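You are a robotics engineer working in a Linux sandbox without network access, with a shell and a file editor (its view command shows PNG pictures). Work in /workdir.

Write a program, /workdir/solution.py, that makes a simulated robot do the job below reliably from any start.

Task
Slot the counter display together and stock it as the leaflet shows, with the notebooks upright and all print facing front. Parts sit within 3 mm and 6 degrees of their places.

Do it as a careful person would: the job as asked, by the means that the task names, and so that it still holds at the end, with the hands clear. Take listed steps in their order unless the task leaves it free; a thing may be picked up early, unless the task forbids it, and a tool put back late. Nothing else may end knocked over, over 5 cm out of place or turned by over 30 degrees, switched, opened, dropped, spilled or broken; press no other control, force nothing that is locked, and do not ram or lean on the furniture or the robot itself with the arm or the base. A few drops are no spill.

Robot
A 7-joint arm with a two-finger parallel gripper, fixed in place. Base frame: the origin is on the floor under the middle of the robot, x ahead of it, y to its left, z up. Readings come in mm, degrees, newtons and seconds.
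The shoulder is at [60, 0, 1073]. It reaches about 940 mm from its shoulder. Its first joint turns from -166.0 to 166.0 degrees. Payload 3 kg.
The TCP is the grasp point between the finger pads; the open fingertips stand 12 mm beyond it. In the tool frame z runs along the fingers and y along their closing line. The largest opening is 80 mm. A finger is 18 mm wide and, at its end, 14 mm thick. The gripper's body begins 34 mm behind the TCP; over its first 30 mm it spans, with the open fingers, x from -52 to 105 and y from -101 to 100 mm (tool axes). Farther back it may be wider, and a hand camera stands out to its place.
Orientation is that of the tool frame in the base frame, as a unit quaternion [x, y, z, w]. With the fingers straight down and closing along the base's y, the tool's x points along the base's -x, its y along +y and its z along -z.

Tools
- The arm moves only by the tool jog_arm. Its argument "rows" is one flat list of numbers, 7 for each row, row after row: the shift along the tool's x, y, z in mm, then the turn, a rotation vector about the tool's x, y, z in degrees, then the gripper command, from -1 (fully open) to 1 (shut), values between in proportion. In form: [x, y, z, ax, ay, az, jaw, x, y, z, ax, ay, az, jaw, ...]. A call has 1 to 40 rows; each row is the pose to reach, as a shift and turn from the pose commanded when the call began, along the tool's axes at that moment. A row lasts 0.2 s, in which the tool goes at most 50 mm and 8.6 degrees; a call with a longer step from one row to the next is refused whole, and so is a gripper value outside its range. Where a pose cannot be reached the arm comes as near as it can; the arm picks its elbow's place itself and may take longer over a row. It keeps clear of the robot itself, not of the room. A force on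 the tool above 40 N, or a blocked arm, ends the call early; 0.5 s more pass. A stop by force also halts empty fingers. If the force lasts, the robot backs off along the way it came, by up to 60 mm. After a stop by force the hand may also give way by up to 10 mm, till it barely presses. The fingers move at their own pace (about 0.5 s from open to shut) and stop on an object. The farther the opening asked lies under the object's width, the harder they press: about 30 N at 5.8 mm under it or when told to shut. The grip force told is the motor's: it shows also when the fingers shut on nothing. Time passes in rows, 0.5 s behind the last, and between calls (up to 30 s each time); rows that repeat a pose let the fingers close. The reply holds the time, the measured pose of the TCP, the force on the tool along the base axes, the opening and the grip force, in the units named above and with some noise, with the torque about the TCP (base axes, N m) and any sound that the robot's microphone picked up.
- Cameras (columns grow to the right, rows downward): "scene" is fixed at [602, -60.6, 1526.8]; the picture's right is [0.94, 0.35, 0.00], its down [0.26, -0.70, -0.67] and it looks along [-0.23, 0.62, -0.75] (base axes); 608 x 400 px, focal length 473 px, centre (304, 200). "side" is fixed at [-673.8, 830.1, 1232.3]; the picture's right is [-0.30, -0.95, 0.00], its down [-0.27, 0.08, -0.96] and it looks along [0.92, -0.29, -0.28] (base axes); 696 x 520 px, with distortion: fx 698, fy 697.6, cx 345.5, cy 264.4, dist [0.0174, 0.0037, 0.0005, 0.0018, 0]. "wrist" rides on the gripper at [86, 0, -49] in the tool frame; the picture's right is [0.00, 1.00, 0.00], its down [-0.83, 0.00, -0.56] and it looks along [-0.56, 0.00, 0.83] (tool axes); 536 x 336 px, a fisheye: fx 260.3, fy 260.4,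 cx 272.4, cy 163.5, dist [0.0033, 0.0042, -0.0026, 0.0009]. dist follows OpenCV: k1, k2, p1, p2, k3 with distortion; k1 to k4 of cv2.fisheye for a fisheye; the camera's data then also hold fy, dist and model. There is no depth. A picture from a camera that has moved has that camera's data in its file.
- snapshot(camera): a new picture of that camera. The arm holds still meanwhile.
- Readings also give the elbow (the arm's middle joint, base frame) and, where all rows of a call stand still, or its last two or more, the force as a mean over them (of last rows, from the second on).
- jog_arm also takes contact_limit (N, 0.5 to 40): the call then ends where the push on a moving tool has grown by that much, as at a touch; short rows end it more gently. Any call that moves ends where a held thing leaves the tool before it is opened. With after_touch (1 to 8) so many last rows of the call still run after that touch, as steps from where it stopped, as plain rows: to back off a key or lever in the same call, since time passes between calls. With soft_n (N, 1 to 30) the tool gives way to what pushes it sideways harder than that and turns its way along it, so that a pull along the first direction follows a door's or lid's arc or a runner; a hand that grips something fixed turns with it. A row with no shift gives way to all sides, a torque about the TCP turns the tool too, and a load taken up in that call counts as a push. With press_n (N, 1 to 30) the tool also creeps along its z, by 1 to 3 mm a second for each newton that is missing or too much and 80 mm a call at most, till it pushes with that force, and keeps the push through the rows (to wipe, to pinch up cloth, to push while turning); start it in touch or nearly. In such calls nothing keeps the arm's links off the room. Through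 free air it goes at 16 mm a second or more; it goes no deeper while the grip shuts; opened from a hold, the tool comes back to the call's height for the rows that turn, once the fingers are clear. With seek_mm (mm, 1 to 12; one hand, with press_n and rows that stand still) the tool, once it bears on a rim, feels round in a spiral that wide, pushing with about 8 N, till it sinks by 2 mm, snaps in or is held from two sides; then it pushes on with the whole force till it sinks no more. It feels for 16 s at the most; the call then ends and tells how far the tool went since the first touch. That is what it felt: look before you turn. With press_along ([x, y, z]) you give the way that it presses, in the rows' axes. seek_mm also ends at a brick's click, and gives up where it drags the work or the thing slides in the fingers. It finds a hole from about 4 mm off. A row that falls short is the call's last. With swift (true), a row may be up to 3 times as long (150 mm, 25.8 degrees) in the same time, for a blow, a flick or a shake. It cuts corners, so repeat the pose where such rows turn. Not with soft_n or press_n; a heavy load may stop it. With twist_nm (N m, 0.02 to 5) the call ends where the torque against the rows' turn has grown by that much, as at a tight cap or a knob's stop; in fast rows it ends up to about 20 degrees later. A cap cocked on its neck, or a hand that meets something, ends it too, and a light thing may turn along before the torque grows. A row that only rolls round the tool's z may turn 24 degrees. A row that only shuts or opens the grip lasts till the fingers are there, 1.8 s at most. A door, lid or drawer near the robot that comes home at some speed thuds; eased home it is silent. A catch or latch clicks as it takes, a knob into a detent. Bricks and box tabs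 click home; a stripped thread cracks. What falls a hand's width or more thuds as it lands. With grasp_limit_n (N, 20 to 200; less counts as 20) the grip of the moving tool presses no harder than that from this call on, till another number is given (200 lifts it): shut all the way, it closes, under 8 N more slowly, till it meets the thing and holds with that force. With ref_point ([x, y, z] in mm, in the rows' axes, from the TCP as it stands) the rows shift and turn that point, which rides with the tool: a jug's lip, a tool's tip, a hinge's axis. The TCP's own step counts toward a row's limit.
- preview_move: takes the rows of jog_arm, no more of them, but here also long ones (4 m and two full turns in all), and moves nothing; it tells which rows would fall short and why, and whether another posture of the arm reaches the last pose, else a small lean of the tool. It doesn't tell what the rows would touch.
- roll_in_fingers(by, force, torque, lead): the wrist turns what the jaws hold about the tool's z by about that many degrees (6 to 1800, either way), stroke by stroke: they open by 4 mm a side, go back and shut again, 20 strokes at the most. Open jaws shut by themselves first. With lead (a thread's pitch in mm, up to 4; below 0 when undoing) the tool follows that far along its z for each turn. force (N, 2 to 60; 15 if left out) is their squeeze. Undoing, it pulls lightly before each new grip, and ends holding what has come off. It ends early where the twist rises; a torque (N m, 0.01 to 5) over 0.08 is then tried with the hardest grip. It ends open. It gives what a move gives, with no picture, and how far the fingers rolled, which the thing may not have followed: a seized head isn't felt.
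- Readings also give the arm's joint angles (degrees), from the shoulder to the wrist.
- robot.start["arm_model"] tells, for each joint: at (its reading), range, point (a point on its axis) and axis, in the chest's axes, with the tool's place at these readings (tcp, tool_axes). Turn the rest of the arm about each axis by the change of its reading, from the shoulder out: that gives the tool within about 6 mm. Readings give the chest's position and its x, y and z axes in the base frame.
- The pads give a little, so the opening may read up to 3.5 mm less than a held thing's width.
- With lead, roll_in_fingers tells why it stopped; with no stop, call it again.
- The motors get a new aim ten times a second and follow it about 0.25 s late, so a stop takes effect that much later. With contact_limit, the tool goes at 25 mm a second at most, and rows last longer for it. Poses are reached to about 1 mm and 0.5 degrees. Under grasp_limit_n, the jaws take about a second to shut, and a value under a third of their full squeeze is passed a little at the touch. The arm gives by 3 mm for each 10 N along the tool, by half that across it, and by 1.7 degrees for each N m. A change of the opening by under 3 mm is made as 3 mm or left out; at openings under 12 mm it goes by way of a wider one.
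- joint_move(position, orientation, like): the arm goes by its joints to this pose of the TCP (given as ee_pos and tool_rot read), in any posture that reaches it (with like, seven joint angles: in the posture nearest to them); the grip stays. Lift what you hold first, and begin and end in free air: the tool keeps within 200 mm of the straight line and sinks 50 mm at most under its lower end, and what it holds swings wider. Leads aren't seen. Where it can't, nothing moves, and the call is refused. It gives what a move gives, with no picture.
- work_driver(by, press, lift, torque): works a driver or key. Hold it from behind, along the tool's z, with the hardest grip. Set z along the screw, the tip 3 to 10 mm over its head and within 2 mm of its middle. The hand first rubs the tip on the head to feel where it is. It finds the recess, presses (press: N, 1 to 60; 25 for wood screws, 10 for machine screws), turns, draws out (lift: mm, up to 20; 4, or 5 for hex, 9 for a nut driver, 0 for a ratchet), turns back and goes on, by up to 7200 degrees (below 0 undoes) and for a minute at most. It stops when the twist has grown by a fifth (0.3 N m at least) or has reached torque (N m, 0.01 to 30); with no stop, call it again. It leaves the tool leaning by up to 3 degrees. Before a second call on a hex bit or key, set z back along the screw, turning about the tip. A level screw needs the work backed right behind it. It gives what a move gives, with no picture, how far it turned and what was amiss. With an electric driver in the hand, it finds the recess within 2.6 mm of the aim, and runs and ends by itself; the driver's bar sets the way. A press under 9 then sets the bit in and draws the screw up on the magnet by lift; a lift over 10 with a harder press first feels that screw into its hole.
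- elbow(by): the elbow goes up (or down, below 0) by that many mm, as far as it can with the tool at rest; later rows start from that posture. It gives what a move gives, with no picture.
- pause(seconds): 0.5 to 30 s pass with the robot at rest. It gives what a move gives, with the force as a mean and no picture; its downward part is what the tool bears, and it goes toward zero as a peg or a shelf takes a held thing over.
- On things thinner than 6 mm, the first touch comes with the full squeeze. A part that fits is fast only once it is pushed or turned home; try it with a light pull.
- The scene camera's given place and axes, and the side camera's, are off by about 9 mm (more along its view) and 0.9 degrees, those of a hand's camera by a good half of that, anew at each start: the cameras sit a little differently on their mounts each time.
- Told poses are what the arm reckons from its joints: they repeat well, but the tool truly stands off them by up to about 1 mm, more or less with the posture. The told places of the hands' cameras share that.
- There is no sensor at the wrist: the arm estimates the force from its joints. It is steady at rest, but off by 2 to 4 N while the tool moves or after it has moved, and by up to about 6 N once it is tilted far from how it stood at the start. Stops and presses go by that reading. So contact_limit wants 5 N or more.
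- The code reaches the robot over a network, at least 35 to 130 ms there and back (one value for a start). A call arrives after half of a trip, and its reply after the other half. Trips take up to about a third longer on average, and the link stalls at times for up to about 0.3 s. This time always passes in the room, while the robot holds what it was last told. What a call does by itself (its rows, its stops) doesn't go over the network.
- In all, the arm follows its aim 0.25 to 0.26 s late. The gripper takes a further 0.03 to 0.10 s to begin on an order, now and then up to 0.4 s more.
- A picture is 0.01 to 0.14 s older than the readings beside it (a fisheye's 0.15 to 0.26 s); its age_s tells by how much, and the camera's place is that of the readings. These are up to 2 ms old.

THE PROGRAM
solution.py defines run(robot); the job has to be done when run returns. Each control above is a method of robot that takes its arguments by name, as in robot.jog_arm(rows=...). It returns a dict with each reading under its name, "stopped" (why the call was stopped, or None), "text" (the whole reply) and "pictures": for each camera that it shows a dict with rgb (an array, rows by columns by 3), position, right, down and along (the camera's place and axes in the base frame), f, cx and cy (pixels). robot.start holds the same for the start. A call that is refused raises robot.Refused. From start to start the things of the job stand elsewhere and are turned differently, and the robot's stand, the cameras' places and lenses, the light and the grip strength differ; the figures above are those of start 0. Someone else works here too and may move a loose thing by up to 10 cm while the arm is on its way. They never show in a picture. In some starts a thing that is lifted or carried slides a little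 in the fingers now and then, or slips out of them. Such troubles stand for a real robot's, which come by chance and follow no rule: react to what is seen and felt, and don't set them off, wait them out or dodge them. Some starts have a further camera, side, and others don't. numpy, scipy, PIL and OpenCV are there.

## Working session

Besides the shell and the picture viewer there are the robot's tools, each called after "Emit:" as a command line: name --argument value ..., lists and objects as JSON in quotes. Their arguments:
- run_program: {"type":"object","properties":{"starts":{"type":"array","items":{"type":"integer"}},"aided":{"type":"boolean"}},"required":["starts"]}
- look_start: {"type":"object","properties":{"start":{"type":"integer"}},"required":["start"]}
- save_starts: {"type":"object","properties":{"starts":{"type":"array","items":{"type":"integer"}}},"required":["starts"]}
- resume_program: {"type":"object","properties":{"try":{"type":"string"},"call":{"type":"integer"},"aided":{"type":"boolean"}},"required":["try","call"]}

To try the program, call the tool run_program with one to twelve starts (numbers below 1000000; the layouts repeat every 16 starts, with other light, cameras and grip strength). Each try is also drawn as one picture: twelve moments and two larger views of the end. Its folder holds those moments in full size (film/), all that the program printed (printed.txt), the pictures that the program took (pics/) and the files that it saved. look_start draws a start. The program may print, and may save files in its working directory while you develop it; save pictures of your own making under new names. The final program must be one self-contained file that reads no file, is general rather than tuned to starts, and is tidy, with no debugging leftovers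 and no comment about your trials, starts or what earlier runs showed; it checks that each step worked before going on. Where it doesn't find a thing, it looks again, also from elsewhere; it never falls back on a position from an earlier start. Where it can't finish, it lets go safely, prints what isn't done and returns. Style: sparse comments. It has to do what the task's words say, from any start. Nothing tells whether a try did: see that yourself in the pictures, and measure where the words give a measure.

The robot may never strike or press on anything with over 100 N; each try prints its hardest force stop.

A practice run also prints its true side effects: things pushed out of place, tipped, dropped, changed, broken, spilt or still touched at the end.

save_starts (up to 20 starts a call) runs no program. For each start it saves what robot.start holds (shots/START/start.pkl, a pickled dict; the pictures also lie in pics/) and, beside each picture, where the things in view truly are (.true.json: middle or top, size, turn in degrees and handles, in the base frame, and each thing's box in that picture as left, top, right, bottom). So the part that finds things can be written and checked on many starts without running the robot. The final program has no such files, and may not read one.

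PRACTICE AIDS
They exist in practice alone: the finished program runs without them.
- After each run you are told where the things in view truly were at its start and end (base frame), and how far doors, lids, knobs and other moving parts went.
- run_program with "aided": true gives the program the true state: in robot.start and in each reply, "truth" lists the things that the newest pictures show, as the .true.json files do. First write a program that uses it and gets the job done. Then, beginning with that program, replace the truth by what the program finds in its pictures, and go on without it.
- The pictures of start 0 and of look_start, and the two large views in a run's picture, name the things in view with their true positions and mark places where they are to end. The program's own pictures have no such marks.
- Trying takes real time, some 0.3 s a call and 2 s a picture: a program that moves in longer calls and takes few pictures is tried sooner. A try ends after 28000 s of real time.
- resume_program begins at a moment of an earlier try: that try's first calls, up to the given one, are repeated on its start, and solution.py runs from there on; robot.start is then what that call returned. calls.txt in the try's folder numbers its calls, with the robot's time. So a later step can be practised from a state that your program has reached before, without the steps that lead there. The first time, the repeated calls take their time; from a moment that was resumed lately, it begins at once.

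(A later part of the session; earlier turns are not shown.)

```bash
cd /workdir/dev; wc -l p*.py; cat p1_geo.py p2_vis.py
```

```text
  304 p1_geo.py
  197 p2_vis.py
  137 p3_find.py
  211 p3_loose.py
  222 p4_arm.py
  538 p5_job.py
  275 p6_rescue.py
   55 p7_run.py
 1939 total
"""Slots the counter display together and stocks it, guided by the wrist camera.

Lengths are mm and angles degrees. A part's own frame has x along its width, y through
its thickness (print faces -y) and z up from its foot.
"""
import functools
import itertools

import cv2
import numpy as np
from scipy.ndimage import gaussian_filter1d
from scipy.spatial import ConvexHull, cKDTree
from scipy.spatial.transform import Rotation

TABLE = 740.0
SHOULDER = np.array([60.0, 0.0, 1073.0])

# Colours as they look beside the table's, which gives the white balance.
COLOURS = {
    "table": (110, 114, 126), "plinth": (190, 172, 160), "slot": (55, 47, 43), "face": (205, 165, 124),
    "edge": (116, 86, 66), "holder": (86, 63, 50), "orange": (245, 155, 70), "post": (185, 143, 113),
    "green": (72, 145, 100), "blue": (70, 92, 168), "red": (172, 46, 84), "black": (60, 56, 61),
    "pages": (190, 174, 178), "paper": (225, 205, 198), "pad": (60, 57, 58), "finger": (190, 182, 184),
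}
MATERIALS = list(COLOURS)
PALETTE = np.array(list(COLOURS.values()), np.float32)


# ---------------------------------------------------------------- poses

def pose(shift=(0, 0, 0), turn=(0, 0, 0)):
    m = np.eye(4)
    m[:3, :3] = Rotation.from_rotvec(np.asarray(turn, float), degrees=True).as_matrix()
    m[:3, 3] = shift
    return m


def standing(x, y, z, yaw=0.0):
    return pose((x, y, z), (0, 0, yaw))


def shifted(m, x=0.0, y=0.0, z=0.0):
    return pose((x, y, z)) @ m


def inverse(m):
    return np.linalg.inv(m)


def carry(m, points):
    return np.asarray(points, float) @ m[:3, :3].T + m[:3, 3]


def twist(m):
    return np.r_[m[:3, 3], Rotation.from_matrix(m[:3, :3]).as_rotvec(degrees=True)]


def heading(m):
    return np.degrees(np.arctan2(m[1, 0], m[0, 0]))


def bearing(p):
    return np.degrees(np.arctan2(p[1] - SHOULDER[1], p[0] - SHOULDER[0]))


def radius(p):
    return np.hypot(p[0] - SHOULDER[0], p[1] - SHOULDER[1])


def polar(azimuth, r, z):
    a = np.radians(azimuth)
    return np.array([SHOULDER[0] + r * np.cos(a), SHOULDER[1] + r * np.sin(a), z])


def wrap(angle):
    return (angle + 180) % 360 - 180


def unit(v):
    return v / (np.linalg.norm(v, axis=-1, keepdims=True) + 1e-9)


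# ---------------------------------------------------------------- shapes

class Solid:
    """A convex piece; its faces across y have one material, the others another."""
    PLANES = 14

    def __init__(self, corners, face, rim=None):
        self.corners = np.array(corners, float)
        equations = ConvexHull(self.corners).equations
        planes = equations[np.unique(equations.round(3) + 0.0, axis=0, return_index=True)[1]]
        on = np.abs(self.corners @ planes[:, :3].T + planes[:, 3]) < 1e-3
        self.edges = [(self.corners[i], self.corners[j])
                      for i, j in itertools.combinations(range(len(on)), 2) if (on[i] & on[j]).sum() > 1]
        self.planes = planes[np.arange(self.PLANES) % len(planes)]
        self.material = np.where(np.abs(self.planes[:, 1]) > 0.99, MATERIALS.index(face), MATERIALS.index(rim or face))


def plate(outline, y=(-2, 2), face="face", rim="edge"):
    return Solid([(x, side, z) for x, z in outline for side in y], face, rim)


def block(x, y, z, face, rim=None):
    return Solid(list(itertools.product(x, y, z)), face, rim)


def peg(x, y, rings, material, sides=12):
    turns = (np.arange(sides) + 0.5) * 2 * np.pi / sides
    return Solid([(x + r * np.cos(a), y + r * np.sin(a), z) for r, z in rings for a in turns], material)


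def mirrored(outline):
    return [[(side * x, z) for x, z in outline] for side in (-1, 1)]


SLOT_X, SLOT_Y, HOLE_X, HOLE_Y, PLINTH_TOP = 90.0, -13.0, 60.0, 32.0, 22.0
PITCH, GAP = 17.0, 2.25
POST_Y = 5.75


def plinth_shape():
    top = (PLINTH_TOP, PLINTH_TOP + 0.02)
    solids = [block((-112, 112), (-55, 55), (0, PLINTH_TOP), "plinth")]
    for s in (-1, 1):
        solids += [block((s * 5, s * 84), (-9.5, 0.5), (PLINTH_TOP, 52), "plinth"),
                   block((s * SLOT_X - 2.3, s * SLOT_X + 2.3), (SLOT_Y - 25.3, SLOT_Y + 25.3), top, "slot"),
                   peg(s * HOLE_X, HOLE_Y, [(4.3, z) for z in top], "slot")]
    return solids


def side_shape():
    a, b = PITCH - GAP, PITCH + GAP
    return [plate(outline) for outline in (
        [(-23.5, 0), (23.5, 0), (25, 1.5), (25, 14), (-25, 14), (-25, 1.5)],
        [(-34, 14), (34, 14), (34, 34), (-34, 34)],
        [(-34, 34), (-b, 34), (-b, 68), (-b - 1, 72.6), (-34, 52)],
        [(-a, 34), (-GAP, 34), (-GAP, 93), (-GAP - 1, 98), (1 - a, 82.4), (-a, 76)],
        [(GAP, 34), (a, 34), (a, 113), (a - 1, 118), (10, 118), (GAP + 1, 107.9), (GAP, 102)],
        [(b, 34), (34, 34), (34, 118), (b + 1, 118), (b, 113)])]


def cross_shape(height):
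    a, b = SLOT_X - GAP, SLOT_X + GAP
    outlines = [[(1 - a, 0), (a - 1, 0), (a, 4), (a, 20), (-a, 20), (-a, 4)],
                [(-104, 20), (104, 20), (104, 36), (-104, 36)]]
    outlines += mirrored([(b + 1, 0), (104, 0), (104, 20), (b, 20), (b, 4)])
    outlines += mirrored([(GAP, 36), (104, 36), (104, height - 5), (99, height), (GAP + 1, height), (GAP, height - 4)])
    return [plate(outline) for outline in outlines]


def divider_shape():
    a, b = PITCH - GAP, PITCH + GAP
    outlines = [[(-30, 16), (30, 16), (30, 105), (0, 105), (-30, 40)]]
    outlines += mirrored([(b + 1, 0), (30, 0), (30, 16), (b, 16), (b, 4)])
    outlines += mirrored([(GAP + 1, 0), (a - 1, 0), (a, 4), (a, 16), (GAP, 16), (GAP, 4)])
    return [plate(outline) for outline in outlines]


def notebook_shape(colour):
    layers = ((-4.05, -3.7), colour), ((-3.7, 3.7), "pages"), ((3.7, 4.05), colour)
    return [block((-34.5, 40.3), y, (0, 127), material) for y, material in layers]


def header_shape():
    solids = [block((-95, 95), (-2 - POST_Y, 2 - POST_Y), (178, 244), "orange")]
    for x in (-HOLE_X, HOLE_X):
        solids += [peg(x, 0, [(3.9, 4), (3.9, 214)], "post", 8), peg(x, 0, [(2, 0), (3.9, 4)], "post", 8)]
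    return solids


def holder_shape(grooves):
    solids = [block((-112, 112), (-110, 110), (0, 8), "holder")]
    for y, width in grooves:
        solids += [block((-108, 108), (y + s * width / 2, y + s * (width / 2 + 8)), (8, 24), "holder") for s in (-1, 1)]
    return solids


def leaflet_shape():
    lean = pose(turn=(-30, 0, 0))
    return [Solid(carry(lean, list(itertools.product((-213, 213), (0, 3), (0, 305)))), "paper")]


def finger_shape(opening):
    solids, g = [], opening / 2
    for s in (-1, 1):
        shank = ((8.1, -6), (15, -6), (18, -21), (27, -21), (18, -40), (27, -40))
        solids += [block((-8.45, 8.45), (s * g, s * (g + 9.4)), (-5.95, 9.45), "pad"),
                   block((-8.45, 8.45), (s * (g + 9.4), s * (g + 14)), (-5.95, 9.45), "finger"),
                   Solid([(x, s * (g + y), z) for x in (-8.45, 8.45) for y, z in shank[:4]], "finger"),
                   Solid([(x, s * (g + y), z) for x in (-10, 10) for y, z in shank[2:]], "finger")]
    return solids


class Body:
    """A rigid thing, posed in its parent's frame. It may stand off its rest pose by about play."""

    def __init__(self, name, solids, parent=None, rest=None, play=(0.6, 0.3, 0.2, 1.5, 0.2, 0.2)):
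        self.name, self.play, self.colour = name, play, MATERIALS[solids[0].material[np.abs(solids[0].planes[:, 1]).argmax()]]
        self.put(parent, rest)
        self.reshape(solids)

    def put(self, parent, rest):
        self.parent, self.rest, self.local = parent, rest, rest

    def reshape(self, solids):
        self.solids = solids
        self.planes = np.array([s.planes for s in solids])
        self.material = np.array([s.material for s in solids])
        self.corners = np.vstack([s.corners for s in solids])
        self.middle = (self.corners.min(0) + self.corners.max(0)) / 2
        self.edges = np.array([(a, b) for s in solids for a, b in s.edges if np.linalg.norm(b - a) > 1.5])
        self.skin = self.surface()

    def edge_points(self, eye, spacing, near):
        """Points along the edges with their directions, about spacing radians apart as seen from eye or from near."""
        a, b = self.edges[:, 0], self.edges[:, 1]
        eye = carry(inverse(self.world), eye)
        angle = np.minimum(np.linalg.norm(unit(a - eye) - unit(b - eye), axis=1), np.linalg.norm(a - b, axis=1) / near) / spacing
        count = np.where(angle > 0.3, np.ceil(angle).astype(int) + 1, 0)
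        edge = np.repeat(np.arange(len(a)), count)
        share = (np.arange(len(edge)) - (np.cumsum(count) - count)[edge] + 1) / (count[edge] + 1)
        return a[edge] + share[:, None] * (b - a)[edge], unit(b - a)[edge]

    def surface(self, spacing=7.0):
        points = []
        for solid in self.solids:
            for a, b, c in solid.corners[ConvexHull(solid.corners).simplices]:
                n, m = (int(np.linalg.norm(d - a) / spacing * 2) + 1 for d in (b, c))
                u, v = np.meshgrid(np.linspace(0, 1, n + 1), np.linspace(0, 1, m + 1))
                points.append((a + u[..., None] * (b - a) + v[..., None] * (c - a))[u + v < 1.001])
        points = np.vstack(points)
        return points[np.unique(np.floor(points / spacing), axis=0, return_index=True)[1]]

    @property
    def world(self):
        return self.local if self.parent is None else self.parent.world @ self.local

    def within(self, other):
        return self is other or (self.parent is not None and self.parent.within(other))


def cast(bodies, origin, rays):
    """Follows unit rays to the first surface: its distance, body, material and normal."""
    down = np.minimum(rays[:, 2], -1e-3)
    depth = (TABLE - origin[2]) / down
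    owner, material = np.full(len(rays), -1), np.zeros(len(rays), int)
    normal = np.tile([0.0, 0.0, 1.0], (len(rays), 1))
    for index, body in enumerate(bodies):
        m = body.world
        start, along = carry(inverse(m), origin), rays @ m[:3, :3] + 1e-12
        t0, t1 = (body.corners.min(0) - start) / along, (body.corners.max(0) - start) / along
        near = np.flatnonzero(np.maximum(np.minimum(t0, t1).max(1), 0) <= np.maximum(t0, t1).min(1))
        if not len(near):
            continue
        slope = np.einsum("ni,spi->nsp", along[near], body.planes[..., :3])
        t = -(body.planes[..., :3] @ start + body.planes[..., 3]) / slope
        entries = np.where(slope < 0, t, -np.inf)
        entry = entries.max(2)
        entry[(entry <= 0) | (entry > np.where(slope > 0, t, np.inf).min(2))] = np.inf
        solid, row = entry.argmin(1), np.arange(len(near))
        first = entry[row, solid] < depth[near]
        hit, solid, row = near[first], solid[first], row[first]
        face = entries[row, solid].argmax(1)
        depth[hit], owner[hit], material[hit] = entry[row, solid], index, body.material[solid, face]
        normal[hit] = body.planes[solid, face, :3] @ m[:3, :3].T
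    return depth, owner, material, normal


class Scene:
    """What is known of the work place."""

    def __init__(self):
        self.plinth = Body("plinth", plinth_shape())
        self.book_holder = Body("book holder", holder_shape([(-90, 4.8), (-35, 4.8), (25, 9.6), (90, 9.6)]))
        self.board_holder = Body("board holder", holder_shape([(-90, 4.8), (-35, 4.8), (25, 4.8)])
                                 + [block((-80, 80), (75.5, 105), (8, 40), "holder")])
        self.leaflet = Body("leaflet", leaflet_shape())
        self.hand, self.opening, self.table = Body("hand", finger_shape(0)), -1, None
        books, boards = self.book_holder, self.board_holder
        self.sides = [Body("side board", side_shape(), books, standing(x, -90, 8)) for x in (-58, 58)]
        self.divider = Body("divider", divider_shape(), books, standing(0, -35, 8))
        self.notebooks = [Body(colour + " notebook", notebook_shape(colour), books, standing(x, y, 8), (1.5, 1, 0.2, 1.5, 0.2, 1))
                          for colour, x, y in (("green", -57, 25), ("blue", 57, 25), ("black", -57, 90), ("red", 57, 90))]
        self.boards = [Body(name + " cross board", cross_shape(height), boards, standing(0, y, 8))
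                       for name, height, y in (("low", 48, -90), ("medium", 74, -35), ("tall", 100, 25))]
        self.header = Body("header", header_shape(), boards, standing(0, 90, 8), (1, 1, 1, 1.5, 0.3, 0.5))
        self.parts = self.sides + self.boards + [self.divider] + self.notebooks + [self.header]
        self.bases = [self.plinth, books, boards, self.leaflet]

    def set_hand(self, where, opening):
        if opening != self.opening:
            self.hand.reshape(finger_shape(opening))
            out = np.abs(self.hand.edges[..., 1]).max(1) - opening / 2
            self.hand.edges = self.hand.edges[(out > 1) & (out < 10)]  # only the pads' outer edges are sharp
            self.opening = opening
        self.hand.local = where

    def known(self):
        return [b for b in self.bases + self.parts + [self.hand]
                if b.local is not None and (b.parent is None or b.parent.local is not None)]

    def group(self, base):
        return [b for b in self.bases + self.parts if b.within(base)]


# ---------------------------------------------------------------- seeing

class Lens:
    """The wrist camera's error on its mount, as a pose in the camera's frame."""

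    def __init__(self):
        self.local, self.rest = np.eye(4), None


class View:
    """One picture of the wrist camera, with the pose of the hand that took it."""

    def __init__(self, picture, lens, hand, opening):
        self.image = picture["rgb"].astype(np.float32)
        self.lens, self.hand, self.opening = lens, hand, opening
        self.told = pose(picture["position"])
        u, _, vt = np.linalg.svd(np.array([picture["right"], picture["down"], picture["along"]], float).T)
        self.told[:3, :3] = u @ vt
        self.focal = np.array([picture["f"], picture.get("fy", picture["f"])])
        self.centre = np.array([picture["cx"], picture["cy"]])
        self.dist = picture["dist"]

    @property
    def camera(self):
        return self.told @ self.lens.local

    def project(self, points):
        q = carry(inverse(self.camera), points)
        r = np.hypot(q[..., 0], q[..., 1]) + 1e-9
        angle = np.arctan2(r, q[..., 2])
        bent = angle * np.polyval(list(self.dist[::-1]) + [1], np.minimum(angle, 1.3) ** 2)
        return q[..., :2] * (bent / r)[..., None] * self.focal + self.centre

    def rays(self, uv):
        q = (uv - self.centre) / self.focal
        angle = bent = np.linalg.norm(q, axis=-1, keepdims=True)
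        for _ in range(3):
            angle = bent / np.polyval(list(self.dist[::-1]) + [1], angle ** 2)
        return np.concatenate([unit(q) * np.sin(angle), np.cos(angle)], -1) @ self.camera[:3, :3].T

    def inside(self, uv, margin=4):
        height, width = self.image.shape[:2]
        in_circle = np.linalg.norm((uv - self.centre) / self.focal, axis=-1) < 1.02
        return in_circle & (uv > margin).all(-1) & (uv < (width - 1 - margin, height - 1 - margin)).all(-1)

    def sample(self, uv, image=None):
        uv = uv.astype(np.float32)
        return cv2.remap(self.image if image is None else image, uv[..., 0], uv[..., 1], cv2.INTER_LINEAR,
                         borderMode=cv2.BORDER_REPLICATE)


class Edges:
    """The edges that some bodies should show in a view, and the picture's profile across each.

    Offsets are in pixels, which are widened for what is closer than NEAR unless the hand holds it.
    """
    STEP, NEAR = 0.25, 140.0

    def __init__(self, scene, view, bodies, reach):
        self.view, self.bodies, self.hand = view, bodies, scene.hand
        scene.set_hand(view.hand, view.opening)
        eye, pixel = view.camera[:3, 3], 1 / view.focal[0]
        near = np.array([1 if b.within(scene.hand) else self.NEAR for b in bodies])
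        samples = [b.edge_points(eye, 4 * pixel, n) for b, n in zip(bodies, near)]
        self.owner = np.concatenate([np.full(len(p), k) for k, (p, _) in enumerate(samples)])
        self.local = np.vstack([p for p, _ in samples])
        tangent = np.vstack([t @ b.world[:3, :3].T for b, (_, t) in zip(bodies, samples)])
        points = self.points()
        across = np.cross(unit(points - eye), tangent)
        keep = np.flatnonzero(view.inside(view.project(points)) & (np.linalg.norm(across, axis=1) > 0.1))
        points, across, tangent = points[keep], unit(across[keep]), tangent[keep]

        distance, rays, known = np.linalg.norm(points - eye, axis=1), unit(points - eye), scene.known()
        scale = np.maximum(near[self.owner[keep]] / distance, 1)[:, None]
        seen = cast(known, eye, rays)[0] > distance - 0.5
        sides = (cast(known, eye, unit(rays + k * pixel * scale * across)) for k in (-0.9, 0.9))
        depths, _, materials, normals = zip(*sides)
        seen &= np.abs(np.array(depths) - distance).min(0) < 6 * pixel * scale[:, 0] * distance
        left, right = (PALETTE[m] * (0.78 + 0.22 * n[:, 2:].clip(-0.5, 1)) for m, n in zip(materials, normals))
        crease = materials[0] == materials[1]
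        change = np.where(crease[:, None], 0.2 * left * ((normals[0] * normals[1]).sum(1) < 0.6)[:, None], right - left)
        contrast = np.linalg.norm(change, axis=1) / ((left + right).mean(1) / 2 + 15)
        use = seen & (contrast > 0.2)
        self.owner, self.local = self.owner[keep[use]], self.local[keep[use]]
        points, across, tangent, change, contrast, crease, scale = (
            v[use] for v in (points, across, tangent, change, contrast, crease, scale))
        self.weight = np.minimum(contrast / 0.8, 1)

        self.uv = view.project(points)
        along = unit(view.project(points + 0.1 * tangent) - self.uv)
        normal = along[:, ::-1] * (-1, 1)
        normal *= np.sign(((view.project(points + 0.1 * across) - self.uv) * normal).sum(1))[:, None]
        self.normal, self.offsets = normal / scale, np.arange(-reach - 3, reach + 3.01, self.STEP)
        self.slope = self.strength = np.zeros((0, len(self.offsets)))
        if len(points):
            track = self.uv[:, None] + self.offsets[:, None] * (normal * scale)[:, None]
            profile = sum(view.sample(track + k * along[:, None]) for k in (-0.8, 0, 0.8)) / 3
            gradient = gaussian_filter1d(profile, 0.6 / self.STEP, axis=1, order=1) / self.STEP
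            level = gaussian_filter1d(profile.mean(2), 1.5 / self.STEP, axis=1) + 15
            self.slope = (gradient * unit(change)[:, None]).sum(2)
            self.slope[crease] = np.abs(self.slope[crease])
            agreement = (self.slope / (np.linalg.norm(gradient, axis=2) + 1e-3)).clip(0, 1)
            self.strength = (self.slope * agreement / level / contrast[:, None] / 0.2).clip(0, 1) * view.inside(track, 1)

    def points(self):
        self.hand.local, points = self.view.hand, np.zeros_like(self.local)
        for k, body in enumerate(self.bodies):
            points[self.owner == k] = carry(body.world, self.local[self.owner == k])
        return points

    def shifts(self):
        return ((self.view.project(self.points()) - self.uv) * self.normal).sum(1)

    def jacobian(self, thing, pivot):
        """Pixels across each edge for each mm and degree that a body, or the lens, moves in its frame."""
        points = self.points()
        if isinstance(thing, Lens):
            frame, follows = self.view.camera, -np.ones(len(points))
        else:
            frame, follows = thing.world @ pose(pivot), np.array([b.within(thing) for b in self.bodies])[self.owner]
        here = self.view.project(points)
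        slopes = np.stack([((self.view.project(points + 0.01 * axis) - here) * self.normal).sum(1) * 100
                           for axis in frame[:3, :3].T], 1)
        arms = carry(inverse(frame), points)
        return np.c_[slopes, np.radians(np.cross(arms, slopes))] * follows[:, None]

    def match(self, window):
        """The nearest fitting edge in the picture for each point: its offset and how sure it is."""
        slope, expected = self.slope, self.shifts()
        peak = np.zeros(slope.shape, bool)
        peak[:, 1:-1] = (slope[:, 1:-1] >= slope[:, :-2]) & (slope[:, 1:-1] > slope[:, 2:])
        away = (self.offsets - expected[:, None]) / window
        best = (peak * self.strength * np.exp(-away ** 2 / 2) * (np.abs(away) < 2)).argmax(1).clip(1, slope.shape[1] - 2)
        row = np.arange(len(best))
        a, b, c = (slope[row, best + k] for k in (-1, 0, 1))
        found = self.offsets[best] + self.STEP * (0.5 * (a - c) / np.minimum(a - 2 * b + c, -1e-6)).clip(-1, 1)
        sure = self.strength[row, best] * peak[row, best] * (np.abs(away[row, best]) < 2)
        return found, np.where(sure > 0.2, sure, 0)

    def support(self, body=None):
        """The share of the expected edges that the picture shows where they should be."""
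        found, sure = self.match(1.0)
        weight = self.weight * (1 if body is None else self.owner == self.bodies.index(body))
        good = (sure > 0.25) & (np.abs(found - self.shifts()) < 0.9)
        return (weight * good).sum() / (weight.sum() + 2)


def nudge(thing, step, pivot=(0, 0, 0)):
    thing.local = thing.local @ pose(pivot) @ pose(step[:3], step[3:]) @ pose(-np.asarray(pivot))


def search(scene, view, body, spans, pivot=(0, 0, 0), reach=24):
    """Moves a body to where its edges fit best, within spans of shift and turn."""
    edges = Edges(scene, view, scene.group(body), reach)
    if len(edges.uv) < 8:
        return
    pick = np.linspace(0, len(edges.uv) - 1, min(len(edges.uv), 500)).astype(int)
    jacobian = edges.jacobian(body, pivot)[pick]
    pixels = np.sqrt((jacobian ** 2).mean(0)) * spans
    axes = [np.linspace(-s, s, 2 * int(np.clip(np.ceil(n / 0.9), 1, 14)) + 1) if s else [0] for s, n in zip(spans, pixels)]
    steps = np.array(list(itertools.product(*axes)), np.float32)
    strength = gaussian_filter1d(edges.strength[pick], 0.5 / edges.STEP, axis=1) * edges.weight[pick, None]
    strength[:, [0, -1]] = 0
    index = np.rint((steps @ jacobian.T.astype(np.float32) - edges.offsets[0]) / edges.STEP).astype(np.int32)
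    score = strength[np.arange(len(pick)), index.clip(0, len(edges.offsets) - 1)].sum(1)
    score *= 1 - 0.04 * np.linalg.norm(steps / np.maximum(spans, 1e-6), axis=1)
    nudge(body, steps[score.argmax()], pivot)


def offset(thing, pivot=(0, 0, 0)):
    """How far a part is shifted at pivot, and turned, from its rest pose."""
    return twist(pose(-np.asarray(pivot)) @ inverse(thing.rest) @ thing.local @ pose(pivot))


def refine(scene, views, freedom, windows=(2.0, 1.0, 0.7), pivot=(0, 0, 0), also=()):
    """Fits poses to the edges in the views. freedom gives each thing's likely error in shift and turn."""
    things = list(freedom)
    bodies = [b for b in scene.known() if any(b.within(t) for t in things)] + list(also)
    sigma = np.maximum(np.concatenate([freedom[t] for t in things]), 1e-3)
    total = np.concatenate([np.zeros(6) if t.rest is None else offset(t, pivot) for t in things])
    for window in windows:
        sets = [Edges(scene, view, bodies, 2 * window + 1) for view in views]
        jacobian = np.vstack([np.hstack([e.jacobian(t, pivot) for t in things]) for e in sets])
        matches = [e.match(window) for e in sets]
        gap = np.concatenate([found for found, _ in matches])
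        weight = np.concatenate([sure * e.weight for (_, sure), e in zip(matches, sets)])
        step = np.zeros(len(sigma))
        for _ in range(6):
            w = weight / (1 + ((gap - jacobian @ step) / (0.5 * window)) ** 2) / 0.6 ** 2
            normal = jacobian.T @ (jacobian * w[:, None]) + np.diag(sigma ** -2)
            step = np.linalg.solve(normal, jacobian.T @ (w * gap) - total / sigma ** 2)
        total += step
        for thing, part in zip(things, step.reshape(-1, 6)):
            nudge(thing, part, pivot)
    return sets
```

```bash
cd /workdir/dev; cat p3_find.py p3_loose.py
```

```text
TONE = np.array([[1, 1, 1], [3, 0, -3], [-1.5, 3, -1.5]], np.float32) / 3
KINDS = {"edge": "holder", "face": "holder", "post": "holder", "pages": "plinth", "slot": "plinth"}
CELL = 6.0
MOUNT = (4, 4, 7, 0.6, 0.6, 0.6)


def tones(view):
    """Log brightness and two log colour ratios of each pixel, taken against the table's, and how washed out it is."""
    image = cv2.GaussianBlur(view.image, (0, 0), 0.8)
    logs = np.log(image + 8) @ TONE.T
    ring = np.array([[polar(a, r, TABLE) for r in range(380, 900, 15)] for a in range(0, 360, 2)])
    uv = view.project(ring)
    ground = view.sample(uv, logs)[view.inside(uv)]
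    table = np.median(ground[ground[:, 1] <= np.quantile(ground[:, 1], 0.25)], 0)
    for _ in range(3):
        table = np.median(ground[(np.abs(ground - table) <= (0.6, 0.07, 0.07)).all(1)], 0)
    return logs - table, ((image.mean(2) - 230) / 15).clip(0, 1)


def likenesses(view):
    """For each kind of surface, how much each pixel looks like it, from 0 to 1."""
    tone, washed = tones(view)
    likes = {}
    for kind in ("table", "plinth", "holder", "orange", "green", "blue", "red", "black"):
        centre = TONE @ np.log((np.array(COLOURS[kind]) + 8) / (np.array(COLOURS["table"]) + 8))
        darker, lighter = {"table": (-0.6, 0.3), "holder": (-0.2, 0.7), "plinth": (-0.2, 0.1)}.get(kind, (-0.5, 0))
        away, hue = tone - centre, centre * (0, 1, 1)
        away -= away[..., :1].clip(darker, lighter) * (1, 0.1 * (kind == "table"), 0)
        away -= (away @ hue / (hue @ hue + 1e-6)).clip(-0.1, 0.3)[..., None] * hue
        spread = np.array([0.35, 0.07, 0.05]) + np.array([0, 0.1, 0.1]) * np.linalg.norm(hue)
        likes[kind] = np.exp(-0.5 * ((away / spread) ** 2).sum(-1)) * (1 - washed) + washed * (kind == "plinth")
    total = sum(likes.values()) + 0.1
    likes = {kind: (1.1 * like / total).astype(np.float32) for kind, like in likes.items()}
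    busy = cv2.blur(np.abs(tone[..., 0] - cv2.blur(tone[..., 0], (7, 7))), (21, 21))
    likes["paper"] = (1.3 * cv2.blur(likes["plinth"], (5, 5)) * (busy / 0.06).clip(0, 1)).astype(np.float32)
    return likes


def unhidden(scene, view, base):
    """A mask of the pixels where base could show."""
    scene.set_hand(view.hand, view.opening)
    covered = np.zeros(view.image.shape[:2], np.uint8)
    for body in (b for b in scene.known() if b.within(scene.hand) or (base is scene.leaflet and b is not base)):
        for solid in body.solids:
            outline = cv2.convexHull(view.project(carry(body.world, solid.corners)).astype(np.int32))
            cv2.fillConvexPoly(covered, outline, 1)
    return 1 - cv2.dilate(covered, np.ones((9, 9), np.uint8)).astype(np.float32)


def template(scene, base, eye):
    """Points on a standing thing and on the table round it, with what each should look like from eye."""
    bodies = scene.group(base)
    lo, hi = base.corners.min(0) - 10, base.corners.max(0) + 10
    ring = [(x, y, 0) for x in np.linspace(lo[0], hi[0], 25) for y in (lo[1], hi[1])]
    ring += [(x, y, 0) for y in np.linspace(lo[1], hi[1], 25) for x in (lo[0], hi[0])]
    if base is scene.leaflet:
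        ring = [p for p in ring if p[1] < 100]
    points = np.vstack([carry(b.world, b.skin) for b in bodies] + [carry(base.world, ring)])
    if base is scene.leaflet:
        points = points[points[:, 2] < TABLE + 130]
    distance = np.linalg.norm(points - eye, axis=1)
    depth, _, material, _ = cast(bodies, eye, unit(points - eye))
    kinds = np.array([KINDS.get(m, m) for m in MATERIALS])[material]
    seen = np.abs(depth - distance) < 1
    seen[:-len(ring)] &= kinds[:-len(ring)] != "table"
    local, entries = carry(inverse(base.world), points), []
    for kind in np.unique(kinds[seen]):
        mine = local[seen & (kinds == kind)]
        count = min(len(mine), 60 if kind == "table" else int(4 * np.sqrt(len(mine))))
        entries += [(kind, p) for p in mine[np.random.default_rng(0).permutation(len(mine))[:count]]]
    return entries


def candidates(scene, views, base, entries, centre, span, count):
    """The best few places and headings on the table for a template."""
    half, margin = int(span / CELL), int(270 / CELL)
    ticks = np.arange(-half - margin, half + margin + 1) * CELL
    grid = np.stack(np.meshgrid(centre[0] + ticks, centre[1] + ticks, indexing="ij"), -1)
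    likes, masks = [likenesses(v) for v in views], [unhidden(scene, v, base) for v in views]

    @functools.cache
    def projected(level):
        points = np.dstack([grid, np.full(grid.shape[:2], TABLE + level)])
        return [(uv, v.inside(uv) * v.sample(uv, mask)) for v, mask in zip(views, masks) for uv in [v.project(points)]]

    @functools.cache
    def chart(kind, level):
        levels = (0, 24) if kind == "table" else (level,)  # a thing hides the table behind its foot
        total = sum(np.max([v.sample(projected(z)[k][0], likes[k][kind]) for z in levels], 0) * projected(level)[k][1]
                    for k, v in enumerate(views))
        return ((total + 0.03) / (sum(seen for _, seen in projected(level)) + 0.1)).astype(np.float32)

    places = np.array([p for _, p in entries])
    _, groups, counts = np.unique([kind for kind, _ in entries], return_inverse=True, return_counts=True)
    yaws, size = np.arange(0, 360, 5), 2 * half + 1
    score = np.zeros((len(yaws), size, size), np.float32)
    for layer, yaw in zip(score, yaws):
        cells = np.rint(carry(standing(0, 0, 0, yaw), places)[:, :2] / CELL).astype(int) + margin
        sums = np.zeros((len(counts), size, size), np.float32)
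        for (kind, p), group, (i, j) in zip(entries, groups, cells):
            sums[group] += chart(kind, round(p[2] / 12) * 12)[i:i + size, j:j + size]
        layer += np.exp(np.average(np.log(sums / counts[:, None, None] + 0.1), 0, counts)) - 0.1
        if base is scene.leaflet:  # it is set up to be read from the robot's side
            layer *= np.abs(wrap(bearing(grid[margin:-margin, margin:-margin].transpose(2, 0, 1)) - yaw - 90)) < 45
    found = []
    for _ in range(count):
        k, i, j = np.unravel_index(score.argmax(), score.shape)
        found.append((score[k, i, j], standing(*grid[i + margin, j + margin], TABLE, yaws[k])))
        score[(k + np.arange(-2, 3)) % len(yaws), max(i - 3, 0):i + 4, max(j - 3, 0):j + 4] = 0
    return found


def find(scene, views, base, calibrated=True):
    """Searches the views for a thing that stands on the table; tells whether it was found."""
    before, lens = base.local, views[0].lens
    if before is None:
        base.local = standing(0, 0, TABLE)
        eye = np.array([0, 0 if base is scene.plinth else -300 if base is scene.leaflet else -150, TABLE + 420])
        centre, span = np.mean([v.hand[:2, 3] for v in views], 0), 620
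    else:
        eye, centre, span = views[-1].camera[:3, 3], before[:2, 3], 170
    mount, results = lens.local, []
    for colour_score, guess in candidates(scene, views, base, template(scene, base, eye), centre, span, 8):
        base.local = guess
        view = min(views, key=lambda v: np.linalg.norm(v.project(guess[:3, 3] + (0, 0, 30)) - v.centre))
        search(scene, view, base, (14, 14, 0, 0, 0, 6))
        freedom = {base: (10, 10, 0, 0, 0, 5)} | ({} if calibrated else {lens: MOUNT})
        edges, = refine(scene, [view], freedom, (3, 2, 1))
        results.append((edges.support(), colour_score, base.local))
        lens.local = mount
    support, colour_score, best = max(results, key=lambda r: r[0] + r[1])
    note("find", base.name, [r[:2] for r in results])  #D
    found = support > 0.5 and colour_score > 0.4
    base.local = best if found else before
    return found


# ---------------------------------------------------------------- finding a fallen part

NEIGHBOURS = (0, 0), (1, 0), (-1, 0), (0, 1), (0, -1)
FLIPS = (0, 0, 0), (180, 0, 0), (0, 180, 0), (0, 0, 180)


def tone_of(colours):
    return np.log((np.asarray(colours) + 8) / (np.array(COLOURS["table"]) + 8)) @ TONE.T


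def resemblance(tone, centre, darker, lighter):
    away, hue = tone - centre, centre * (0, 1, 1)
    away[..., 0] -= away[..., 0].clip(darker, lighter)
    away -= ((away * hue).sum(-1) / ((hue * hue).sum(-1) + 1e-6)).clip(-0.25, 0.3)[..., None] * hue
    spread = np.array([0.2, 0.06, 0.045]) + np.array([0, 0.1, 0.1]) * np.linalg.norm(hue, axis=-1, keepdims=True)
    return np.exp(-0.5 * ((away / spread) ** 2).sum(-1))


def table_top(scene, views):
    """The lines round the part of the table that the views show."""
    ticks = np.arange(-1100, 1101, 8.0)
    grid = np.dstack([*np.meshgrid(ticks, ticks), np.full((len(ticks),) * 2, TABLE)])
    votes = sum((v.sample(uv, likenesses(v)["table"]) - 0.5) * v.inside(uv) for v in views for uv in [v.project(grid)])
    top = cv2.morphologyEx((votes > 0.4).astype(np.uint8), cv2.MORPH_OPEN, np.ones((3, 3)))
    taken = np.any([(np.abs(carry(inverse(b.world), grid)) < b.corners.max(0)).all(-1) for b in scene.bases[:3]], 0)
    _, labels = cv2.connectedComponents(cv2.dilate(top | taken, np.ones((9, 9))))
    return ConvexHull(grid[np.isin(labels, labels[taken]) & (top | taken > 0)][:, :2]).equations


def table_margin(table, points):
    """How far inside the table's edge the points are."""
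    return -(points[..., :2] @ table[:, :2].T + table[:, 2]).max(-1)


class Clues:
    """What a view shows that the known things do not explain: patches of a part's colour, and edges."""

    def __init__(self, scene, view, part):
        scene.set_hand(view.hand, view.opening)
        self.view, self.eye = view, view.camera[:3, 3]
        height, width = view.image.shape[:2]
        uv = np.stack(np.meshgrid(np.arange(0.5, width, 2), np.arange(0.5, height, 2)), -1)
        rays, known = view.rays(uv), scene.known()
        depth, owner, material, normal = (a.reshape(uv.shape[:2] + a.shape[1:]) for a in cast(known, self.eye, rays.reshape(-1, 3)))
        full, washed = tones(view)
        tone = view.sample(uv, full)
        off_table = (owner < 0) & (table_margin(scene.table, self.eye + depth[..., None] * rays) < 0)
        unknown = off_table | (material == MATERIALS.index("paper")) | ~view.inside(uv)

        expected = np.zeros_like(tone)
        surface = material + 100 * (owner + 1) + 10000 * np.rint(normal + 1) @ (1, 3, 9)
        for label in np.unique(surface):
            mine = surface == label
            usual = tone_of(PALETTE[material[mine][0]])
            alike = mine & ~unknown & (resemblance(tone, usual, -1.0, 0.3) > 0.3) if mine.sum() > 150 else mine & False
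            expected[mine] = np.median(tone[alike], 0) if alike.sum() > 100 else usual - (0.3 * (normal[mine][0, 2] < 0.5), 0, 0)
        usual = np.max([resemblance(tone, np.roll(expected, shift, (0, 1)), -0.5, 0.25) for shift in NEIGHBOURS], 0)
        own = part.colour
        like = resemblance(tone, tone_of(COLOURS[own]), -1.2 if own == "face" else -0.6, 0.2)
        colour = np.log((like + 0.12) / (np.where(unknown, like, usual) + 0.12)) / 2

        dx, dy = (cv2.Sobel(full * (1, 2.5, 2.5), cv2.CV_64F, *d, scale=1 / 8) for d in ((1, 0), (0, 1)))
        xx, yy, xy = (dx * dx).sum(2), (dy * dy).sum(2), (dx * dy).sum(2)
        strength = np.sqrt(xx + yy) + 1e-6
        edge = np.dstack([strength ** 2, xx - yy, 2 * xy]) / strength[..., None] ** 2 * ((strength - 0.03) / 0.07).clip(0, 1)[..., None]
        explained = np.max([(surface != np.roll(surface, shift, (0, 1))) | (np.abs(depth - np.roll(depth, shift, (0, 1))) > 12)
                            for shift in NEIGHBOURS], 0)
        edge = view.sample(uv, cv2.blur(edge, (2, 2)).astype(np.float32)) * (~unknown * (1 - 0.8 * explained))[..., None]
        self.maps = np.dstack([colour, edge[..., 1:]]).astype(np.float32)
        self.depth = depth.astype(np.float32)
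        self.blur(0.5)

    def blur(self, sigma):
        maps = self.maps.copy()
        maps[..., 0] = np.maximum(maps[..., 0], maps[..., 0] / max(sigma, 1) ** 2)
        self.soft = np.dstack([cv2.GaussianBlur(maps, (0, 0), sigma) * np.float32([1, *[max(sigma, 1)] * 2]), self.depth])

    def read(self, points):
        """The picture places of points, and the clues there; none where a point is hidden."""
        uv = self.view.project(points)
        values = cv2.remap(self.soft, (uv.astype(np.float32) - 0.5) / 2, None, cv2.INTER_LINEAR)
        return uv, values[..., :3] * (np.linalg.norm(points - self.eye, axis=-1) < values[..., 3] + 6)[..., None]


def outline_and_face(part, count=64):
    """Points round a part's outline and over its face, in its middle plane."""
    solids = part.solids[:1] if part.colour == "orange" else part.solids
    mask, y = np.zeros((300, 260), np.uint8), np.mean([s.corners[:, 1].mean() for s in solids])
    for solid in solids:
        cv2.fillConvexPoly(mask, cv2.convexHull(np.rint(solid.corners[:, ::2] + (130, 20)).astype(np.int32)), 1)
    mask = cv2.morphologyEx(mask, cv2.MORPH_CLOSE, np.ones((7, 7)))
    ring = cv2.findContours(mask, cv2.RETR_EXTERNAL, cv2.CHAIN_APPROX_NONE)[0][0][:, 0]
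    lo, size = ring.min(0), np.ptp(ring, axis=0)
    cells = np.rint(size / np.sqrt(mask.sum() / count)).astype(int)
    face = lo + (np.argwhere(np.ones(cells)) + 0.5) / cells * size
    face = face[mask[tuple(face.astype(int).T[::-1])] > 0]
    return [np.insert(p - (130.0, 20), 1, y, axis=1) for p in (ring[np.arange(count) * len(ring) // count], face)]


def pose_scores(clues, outline, face, turns, places):
    points = np.vstack([outline, face]) @ turns.transpose(0, 2, 1) + places[:, None]
    n, score = len(outline), -0.15 * (TABLE - points[..., 2].min(1)).clip(0)
    for clue in clues:
        uv, values = clue.read(points)
        along = np.roll(uv[:, :n], 1, 1) - np.roll(uv[:, :n], -1, 1)
        length = np.linalg.norm(along, axis=2)
        x, y = along.transpose(2, 0, 1) / (length + 1e-6)
        edges = (((y * y - x * x) * values[:, :n, 1] - 2 * x * y * values[:, :n, 2]) * length).sum(1) / (length.sum(1) + 60)
        facing = np.abs((turns[:, :, 1] * unit(points.mean(1) - clue.eye)).sum(1))
        score += (facing + 0.1) * values[:, n:, 0].mean(1) + edges * (0.4 + 0.6 * facing.clip(0, 0.3) / 0.3)
    return score / len(clues)


def likely_poses(clues, part, last, count=5):
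    """Lets many guessed poses climb towards the clues, and gives the best that differ."""
    outline, face = outline_and_face(part)
    middle, rng = face.mean(0), np.random.default_rng(0)
    outline, face = outline - middle, face - middle
    for clue in clues:
        clue.blur(2)
    spots = rng.uniform((-260, -260, 0), (260, 260, 150), (200, 200, 3)) + (*last[:2, 3], TABLE)
    values = np.mean([clue.read(spots)[1] for clue in clues], 0).reshape(-1, 3)
    chance = np.exp(18 * values[:, 0].clip(None, 0.35))
    places = spots.reshape(-1, 3)[rng.choice(len(chance), 6000, p=chance / chance.sum())]
    angles = rng.uniform(0, 360, (len(places), 3))
    angles[:, 1:] = np.where(rng.random((len(places), 2)) < 0.7, angles[:, 1:] // 90 * 90, angles[:, 1:])
    turns = Rotation.from_euler("ZXY", angles, degrees=True).as_matrix()
    turns[:1000] = last[:3, :3] @ Rotation.from_euler("z", rng.normal(0, 12, (1000, 1)), degrees=True).as_matrix()
    places[:500] = rng.normal(carry(last, middle), 15, (500, 3)) * (1, 1, 0) + np.outer(TABLE + middle[2] + rng.uniform(0, 40, 500), (0, 0, 1))
    for keep, sigma, stride, rounds in ((6000, 4, 14, 1), (1500, 4, 12, 14), (400, 2.5, 7, 30), (120, 1.3, 4, 60), (40, 0.7, 2, 80)):
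        for clue in clues:
            clue.blur(sigma)
        turns, places = turns[:keep], places[:keep]
        score = pose_scores(clues, outline, face, turns, places)
        for _ in range(rounds):
            step = rng.normal(0, stride, (keep, 6)) * (rng.random((keep, 6)) < 0.5)
            flips = np.array(FLIPS)[rng.choice(4, keep, p=(0.88, 0.04, 0.04, 0.04))]
            new_turns = turns @ Rotation.from_rotvec(0.8 * step[:, 3:] + flips, degrees=True).as_matrix()
            new_places = places + (turns @ step[:, :3, None])[..., 0]
            new_score = pose_scores(clues, outline, face, new_turns, new_places)
            better = new_score > score
            turns[better], places[better], score[better] = new_turns[better], new_places[better], new_score[better]
        order = np.argsort(-score)
        turns, places, score = turns[order], places[order], score[order]
    found = []
    for turn, place, value in zip(turns, places, score):
        m = pose(place - turn @ middle)
        m[:3, :3] = turn
        if all(np.linalg.norm(place - carry(other, middle)) > 10 or abs(turn[:, 1] @ other[:3, 1]) < 0.98 for _, other in found):
            found.append((value, m))
    return [m for _, m in found[:count]]


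def label_contrast(scene, views, book):
    """How much paler than the cover a notebook is where the labels at its foot should be."""
    paler, contrast = unit(tone_of(COLOURS["paper"]) - tone_of(COLOURS[book.colour])) * (1, 2.5, 2.5), []
    for view, (side, label, cover) in itertools.product(views, ((-1, (14, 20, 26, 32), (-24, -16, -8, 0)), (1, (-6, 0, 4, 10), (-26, -20, 24, 30)))):
        points, eye = carry(book.world, [(x, side * 4.2, z) for x in label + cover for z in (10, 12.5, 15)]), view.camera[:3, 3]
        scene.set_hand(view.hand, view.opening)
        distance, uv = np.linalg.norm(points - eye, axis=1), view.project(points)
        if (cast(scene.known(), eye, unit(points - eye))[0] > distance - 0.5).all() and view.inside(uv).all():
            paleness = (tone_of(view.sample(uv[None])[0]) @ paler).reshape(2, -1).mean(1)
            contrast.append((paleness[0] - paleness[1], abs(unit(points[0] - eye) @ book.world[:3, 1])))
    return sum(c * w for c, w in contrast) / (sum(w for _, w in contrast) + 0.1)


def fit_loose(scene, views, part, freedom=(6, 6, 6, 5, 5, 5), windows=(5, 3, 2, 1)):
    sets = refine(scene, views, {part: freedom}, windows, part.middle)
    return np.average([edges.support() for edges in sets], weights=[edges.weight.sum() + 1 for edges in sets])


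def settle(scene, views, part, support):
    """Levels a part that seems to lie or stand squarely, if the views agree."""
    free, up = part.local, part.local[2, :3]
    axis = np.eye(3)[np.abs(up).argmax()] * np.sign(up[np.abs(up).argmax()])
    if up @ axis < 0.985 or part is scene.header:
        return
    nudge(part, (0, 0, 0, *np.degrees(np.cross(axis, up))), part.middle)
    height = carry(part.local, part.corners)[:, 2].min() - TABLE
    part.local = shifted(part.local, z=-height * (height < 4))
    upward = np.abs(axis)
    if fit_loose(scene, views, part, (*(3 - 3 * upward * (height < 4)), *(3 * upward)), (2, 1, 1)) < support - 0.04 - 0.1 * (height < 4):
        part.local = free


def find_loose(scene, views, part, last):
    """Searches the views for a part that has fallen from the pose last; tells whether it was found."""
    part.put(None, None)
    outline, face = outline_and_face(part)
    clues, fits = [Clues(scene, view, part) for view in views], []
    for guess in likely_poses(clues, part, last):
        for flip in FLIPS:
            part.local = guess
            nudge(part, (0, 0, 0, *flip), (outline.min(0) + outline.max(0)) / 2)
            support = fit_loose(scene, views, part)
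            score = pose_scores(clues, outline, face, part.local[None, :3, :3], part.local[None, :3, 3])[0]
            labels = label_contrast(scene, views, part) if part in scene.notebooks else 0
            turned = np.linalg.norm(twist(inverse(last) @ part.local)[3:])
            note("fit", support, score, labels, turned, part.local[2, :3])  #D
            fits.append((support + score / 2 + np.clip(labels, -0.4, 0.4) / 2 - turned / 5000, support, part.local))
        value, support, part.local = max(fits, key=lambda fit: fit[0])
        if value > 1.2 and support > 0.7:
            break
    if value < 0.65 or support < 0.55:
        part.local = None
        return False
    settle(scene, views, part, support)
    note("loose", value, support, part.local[2, :3], carry(part.local, part.middle))  #D
    return True
```

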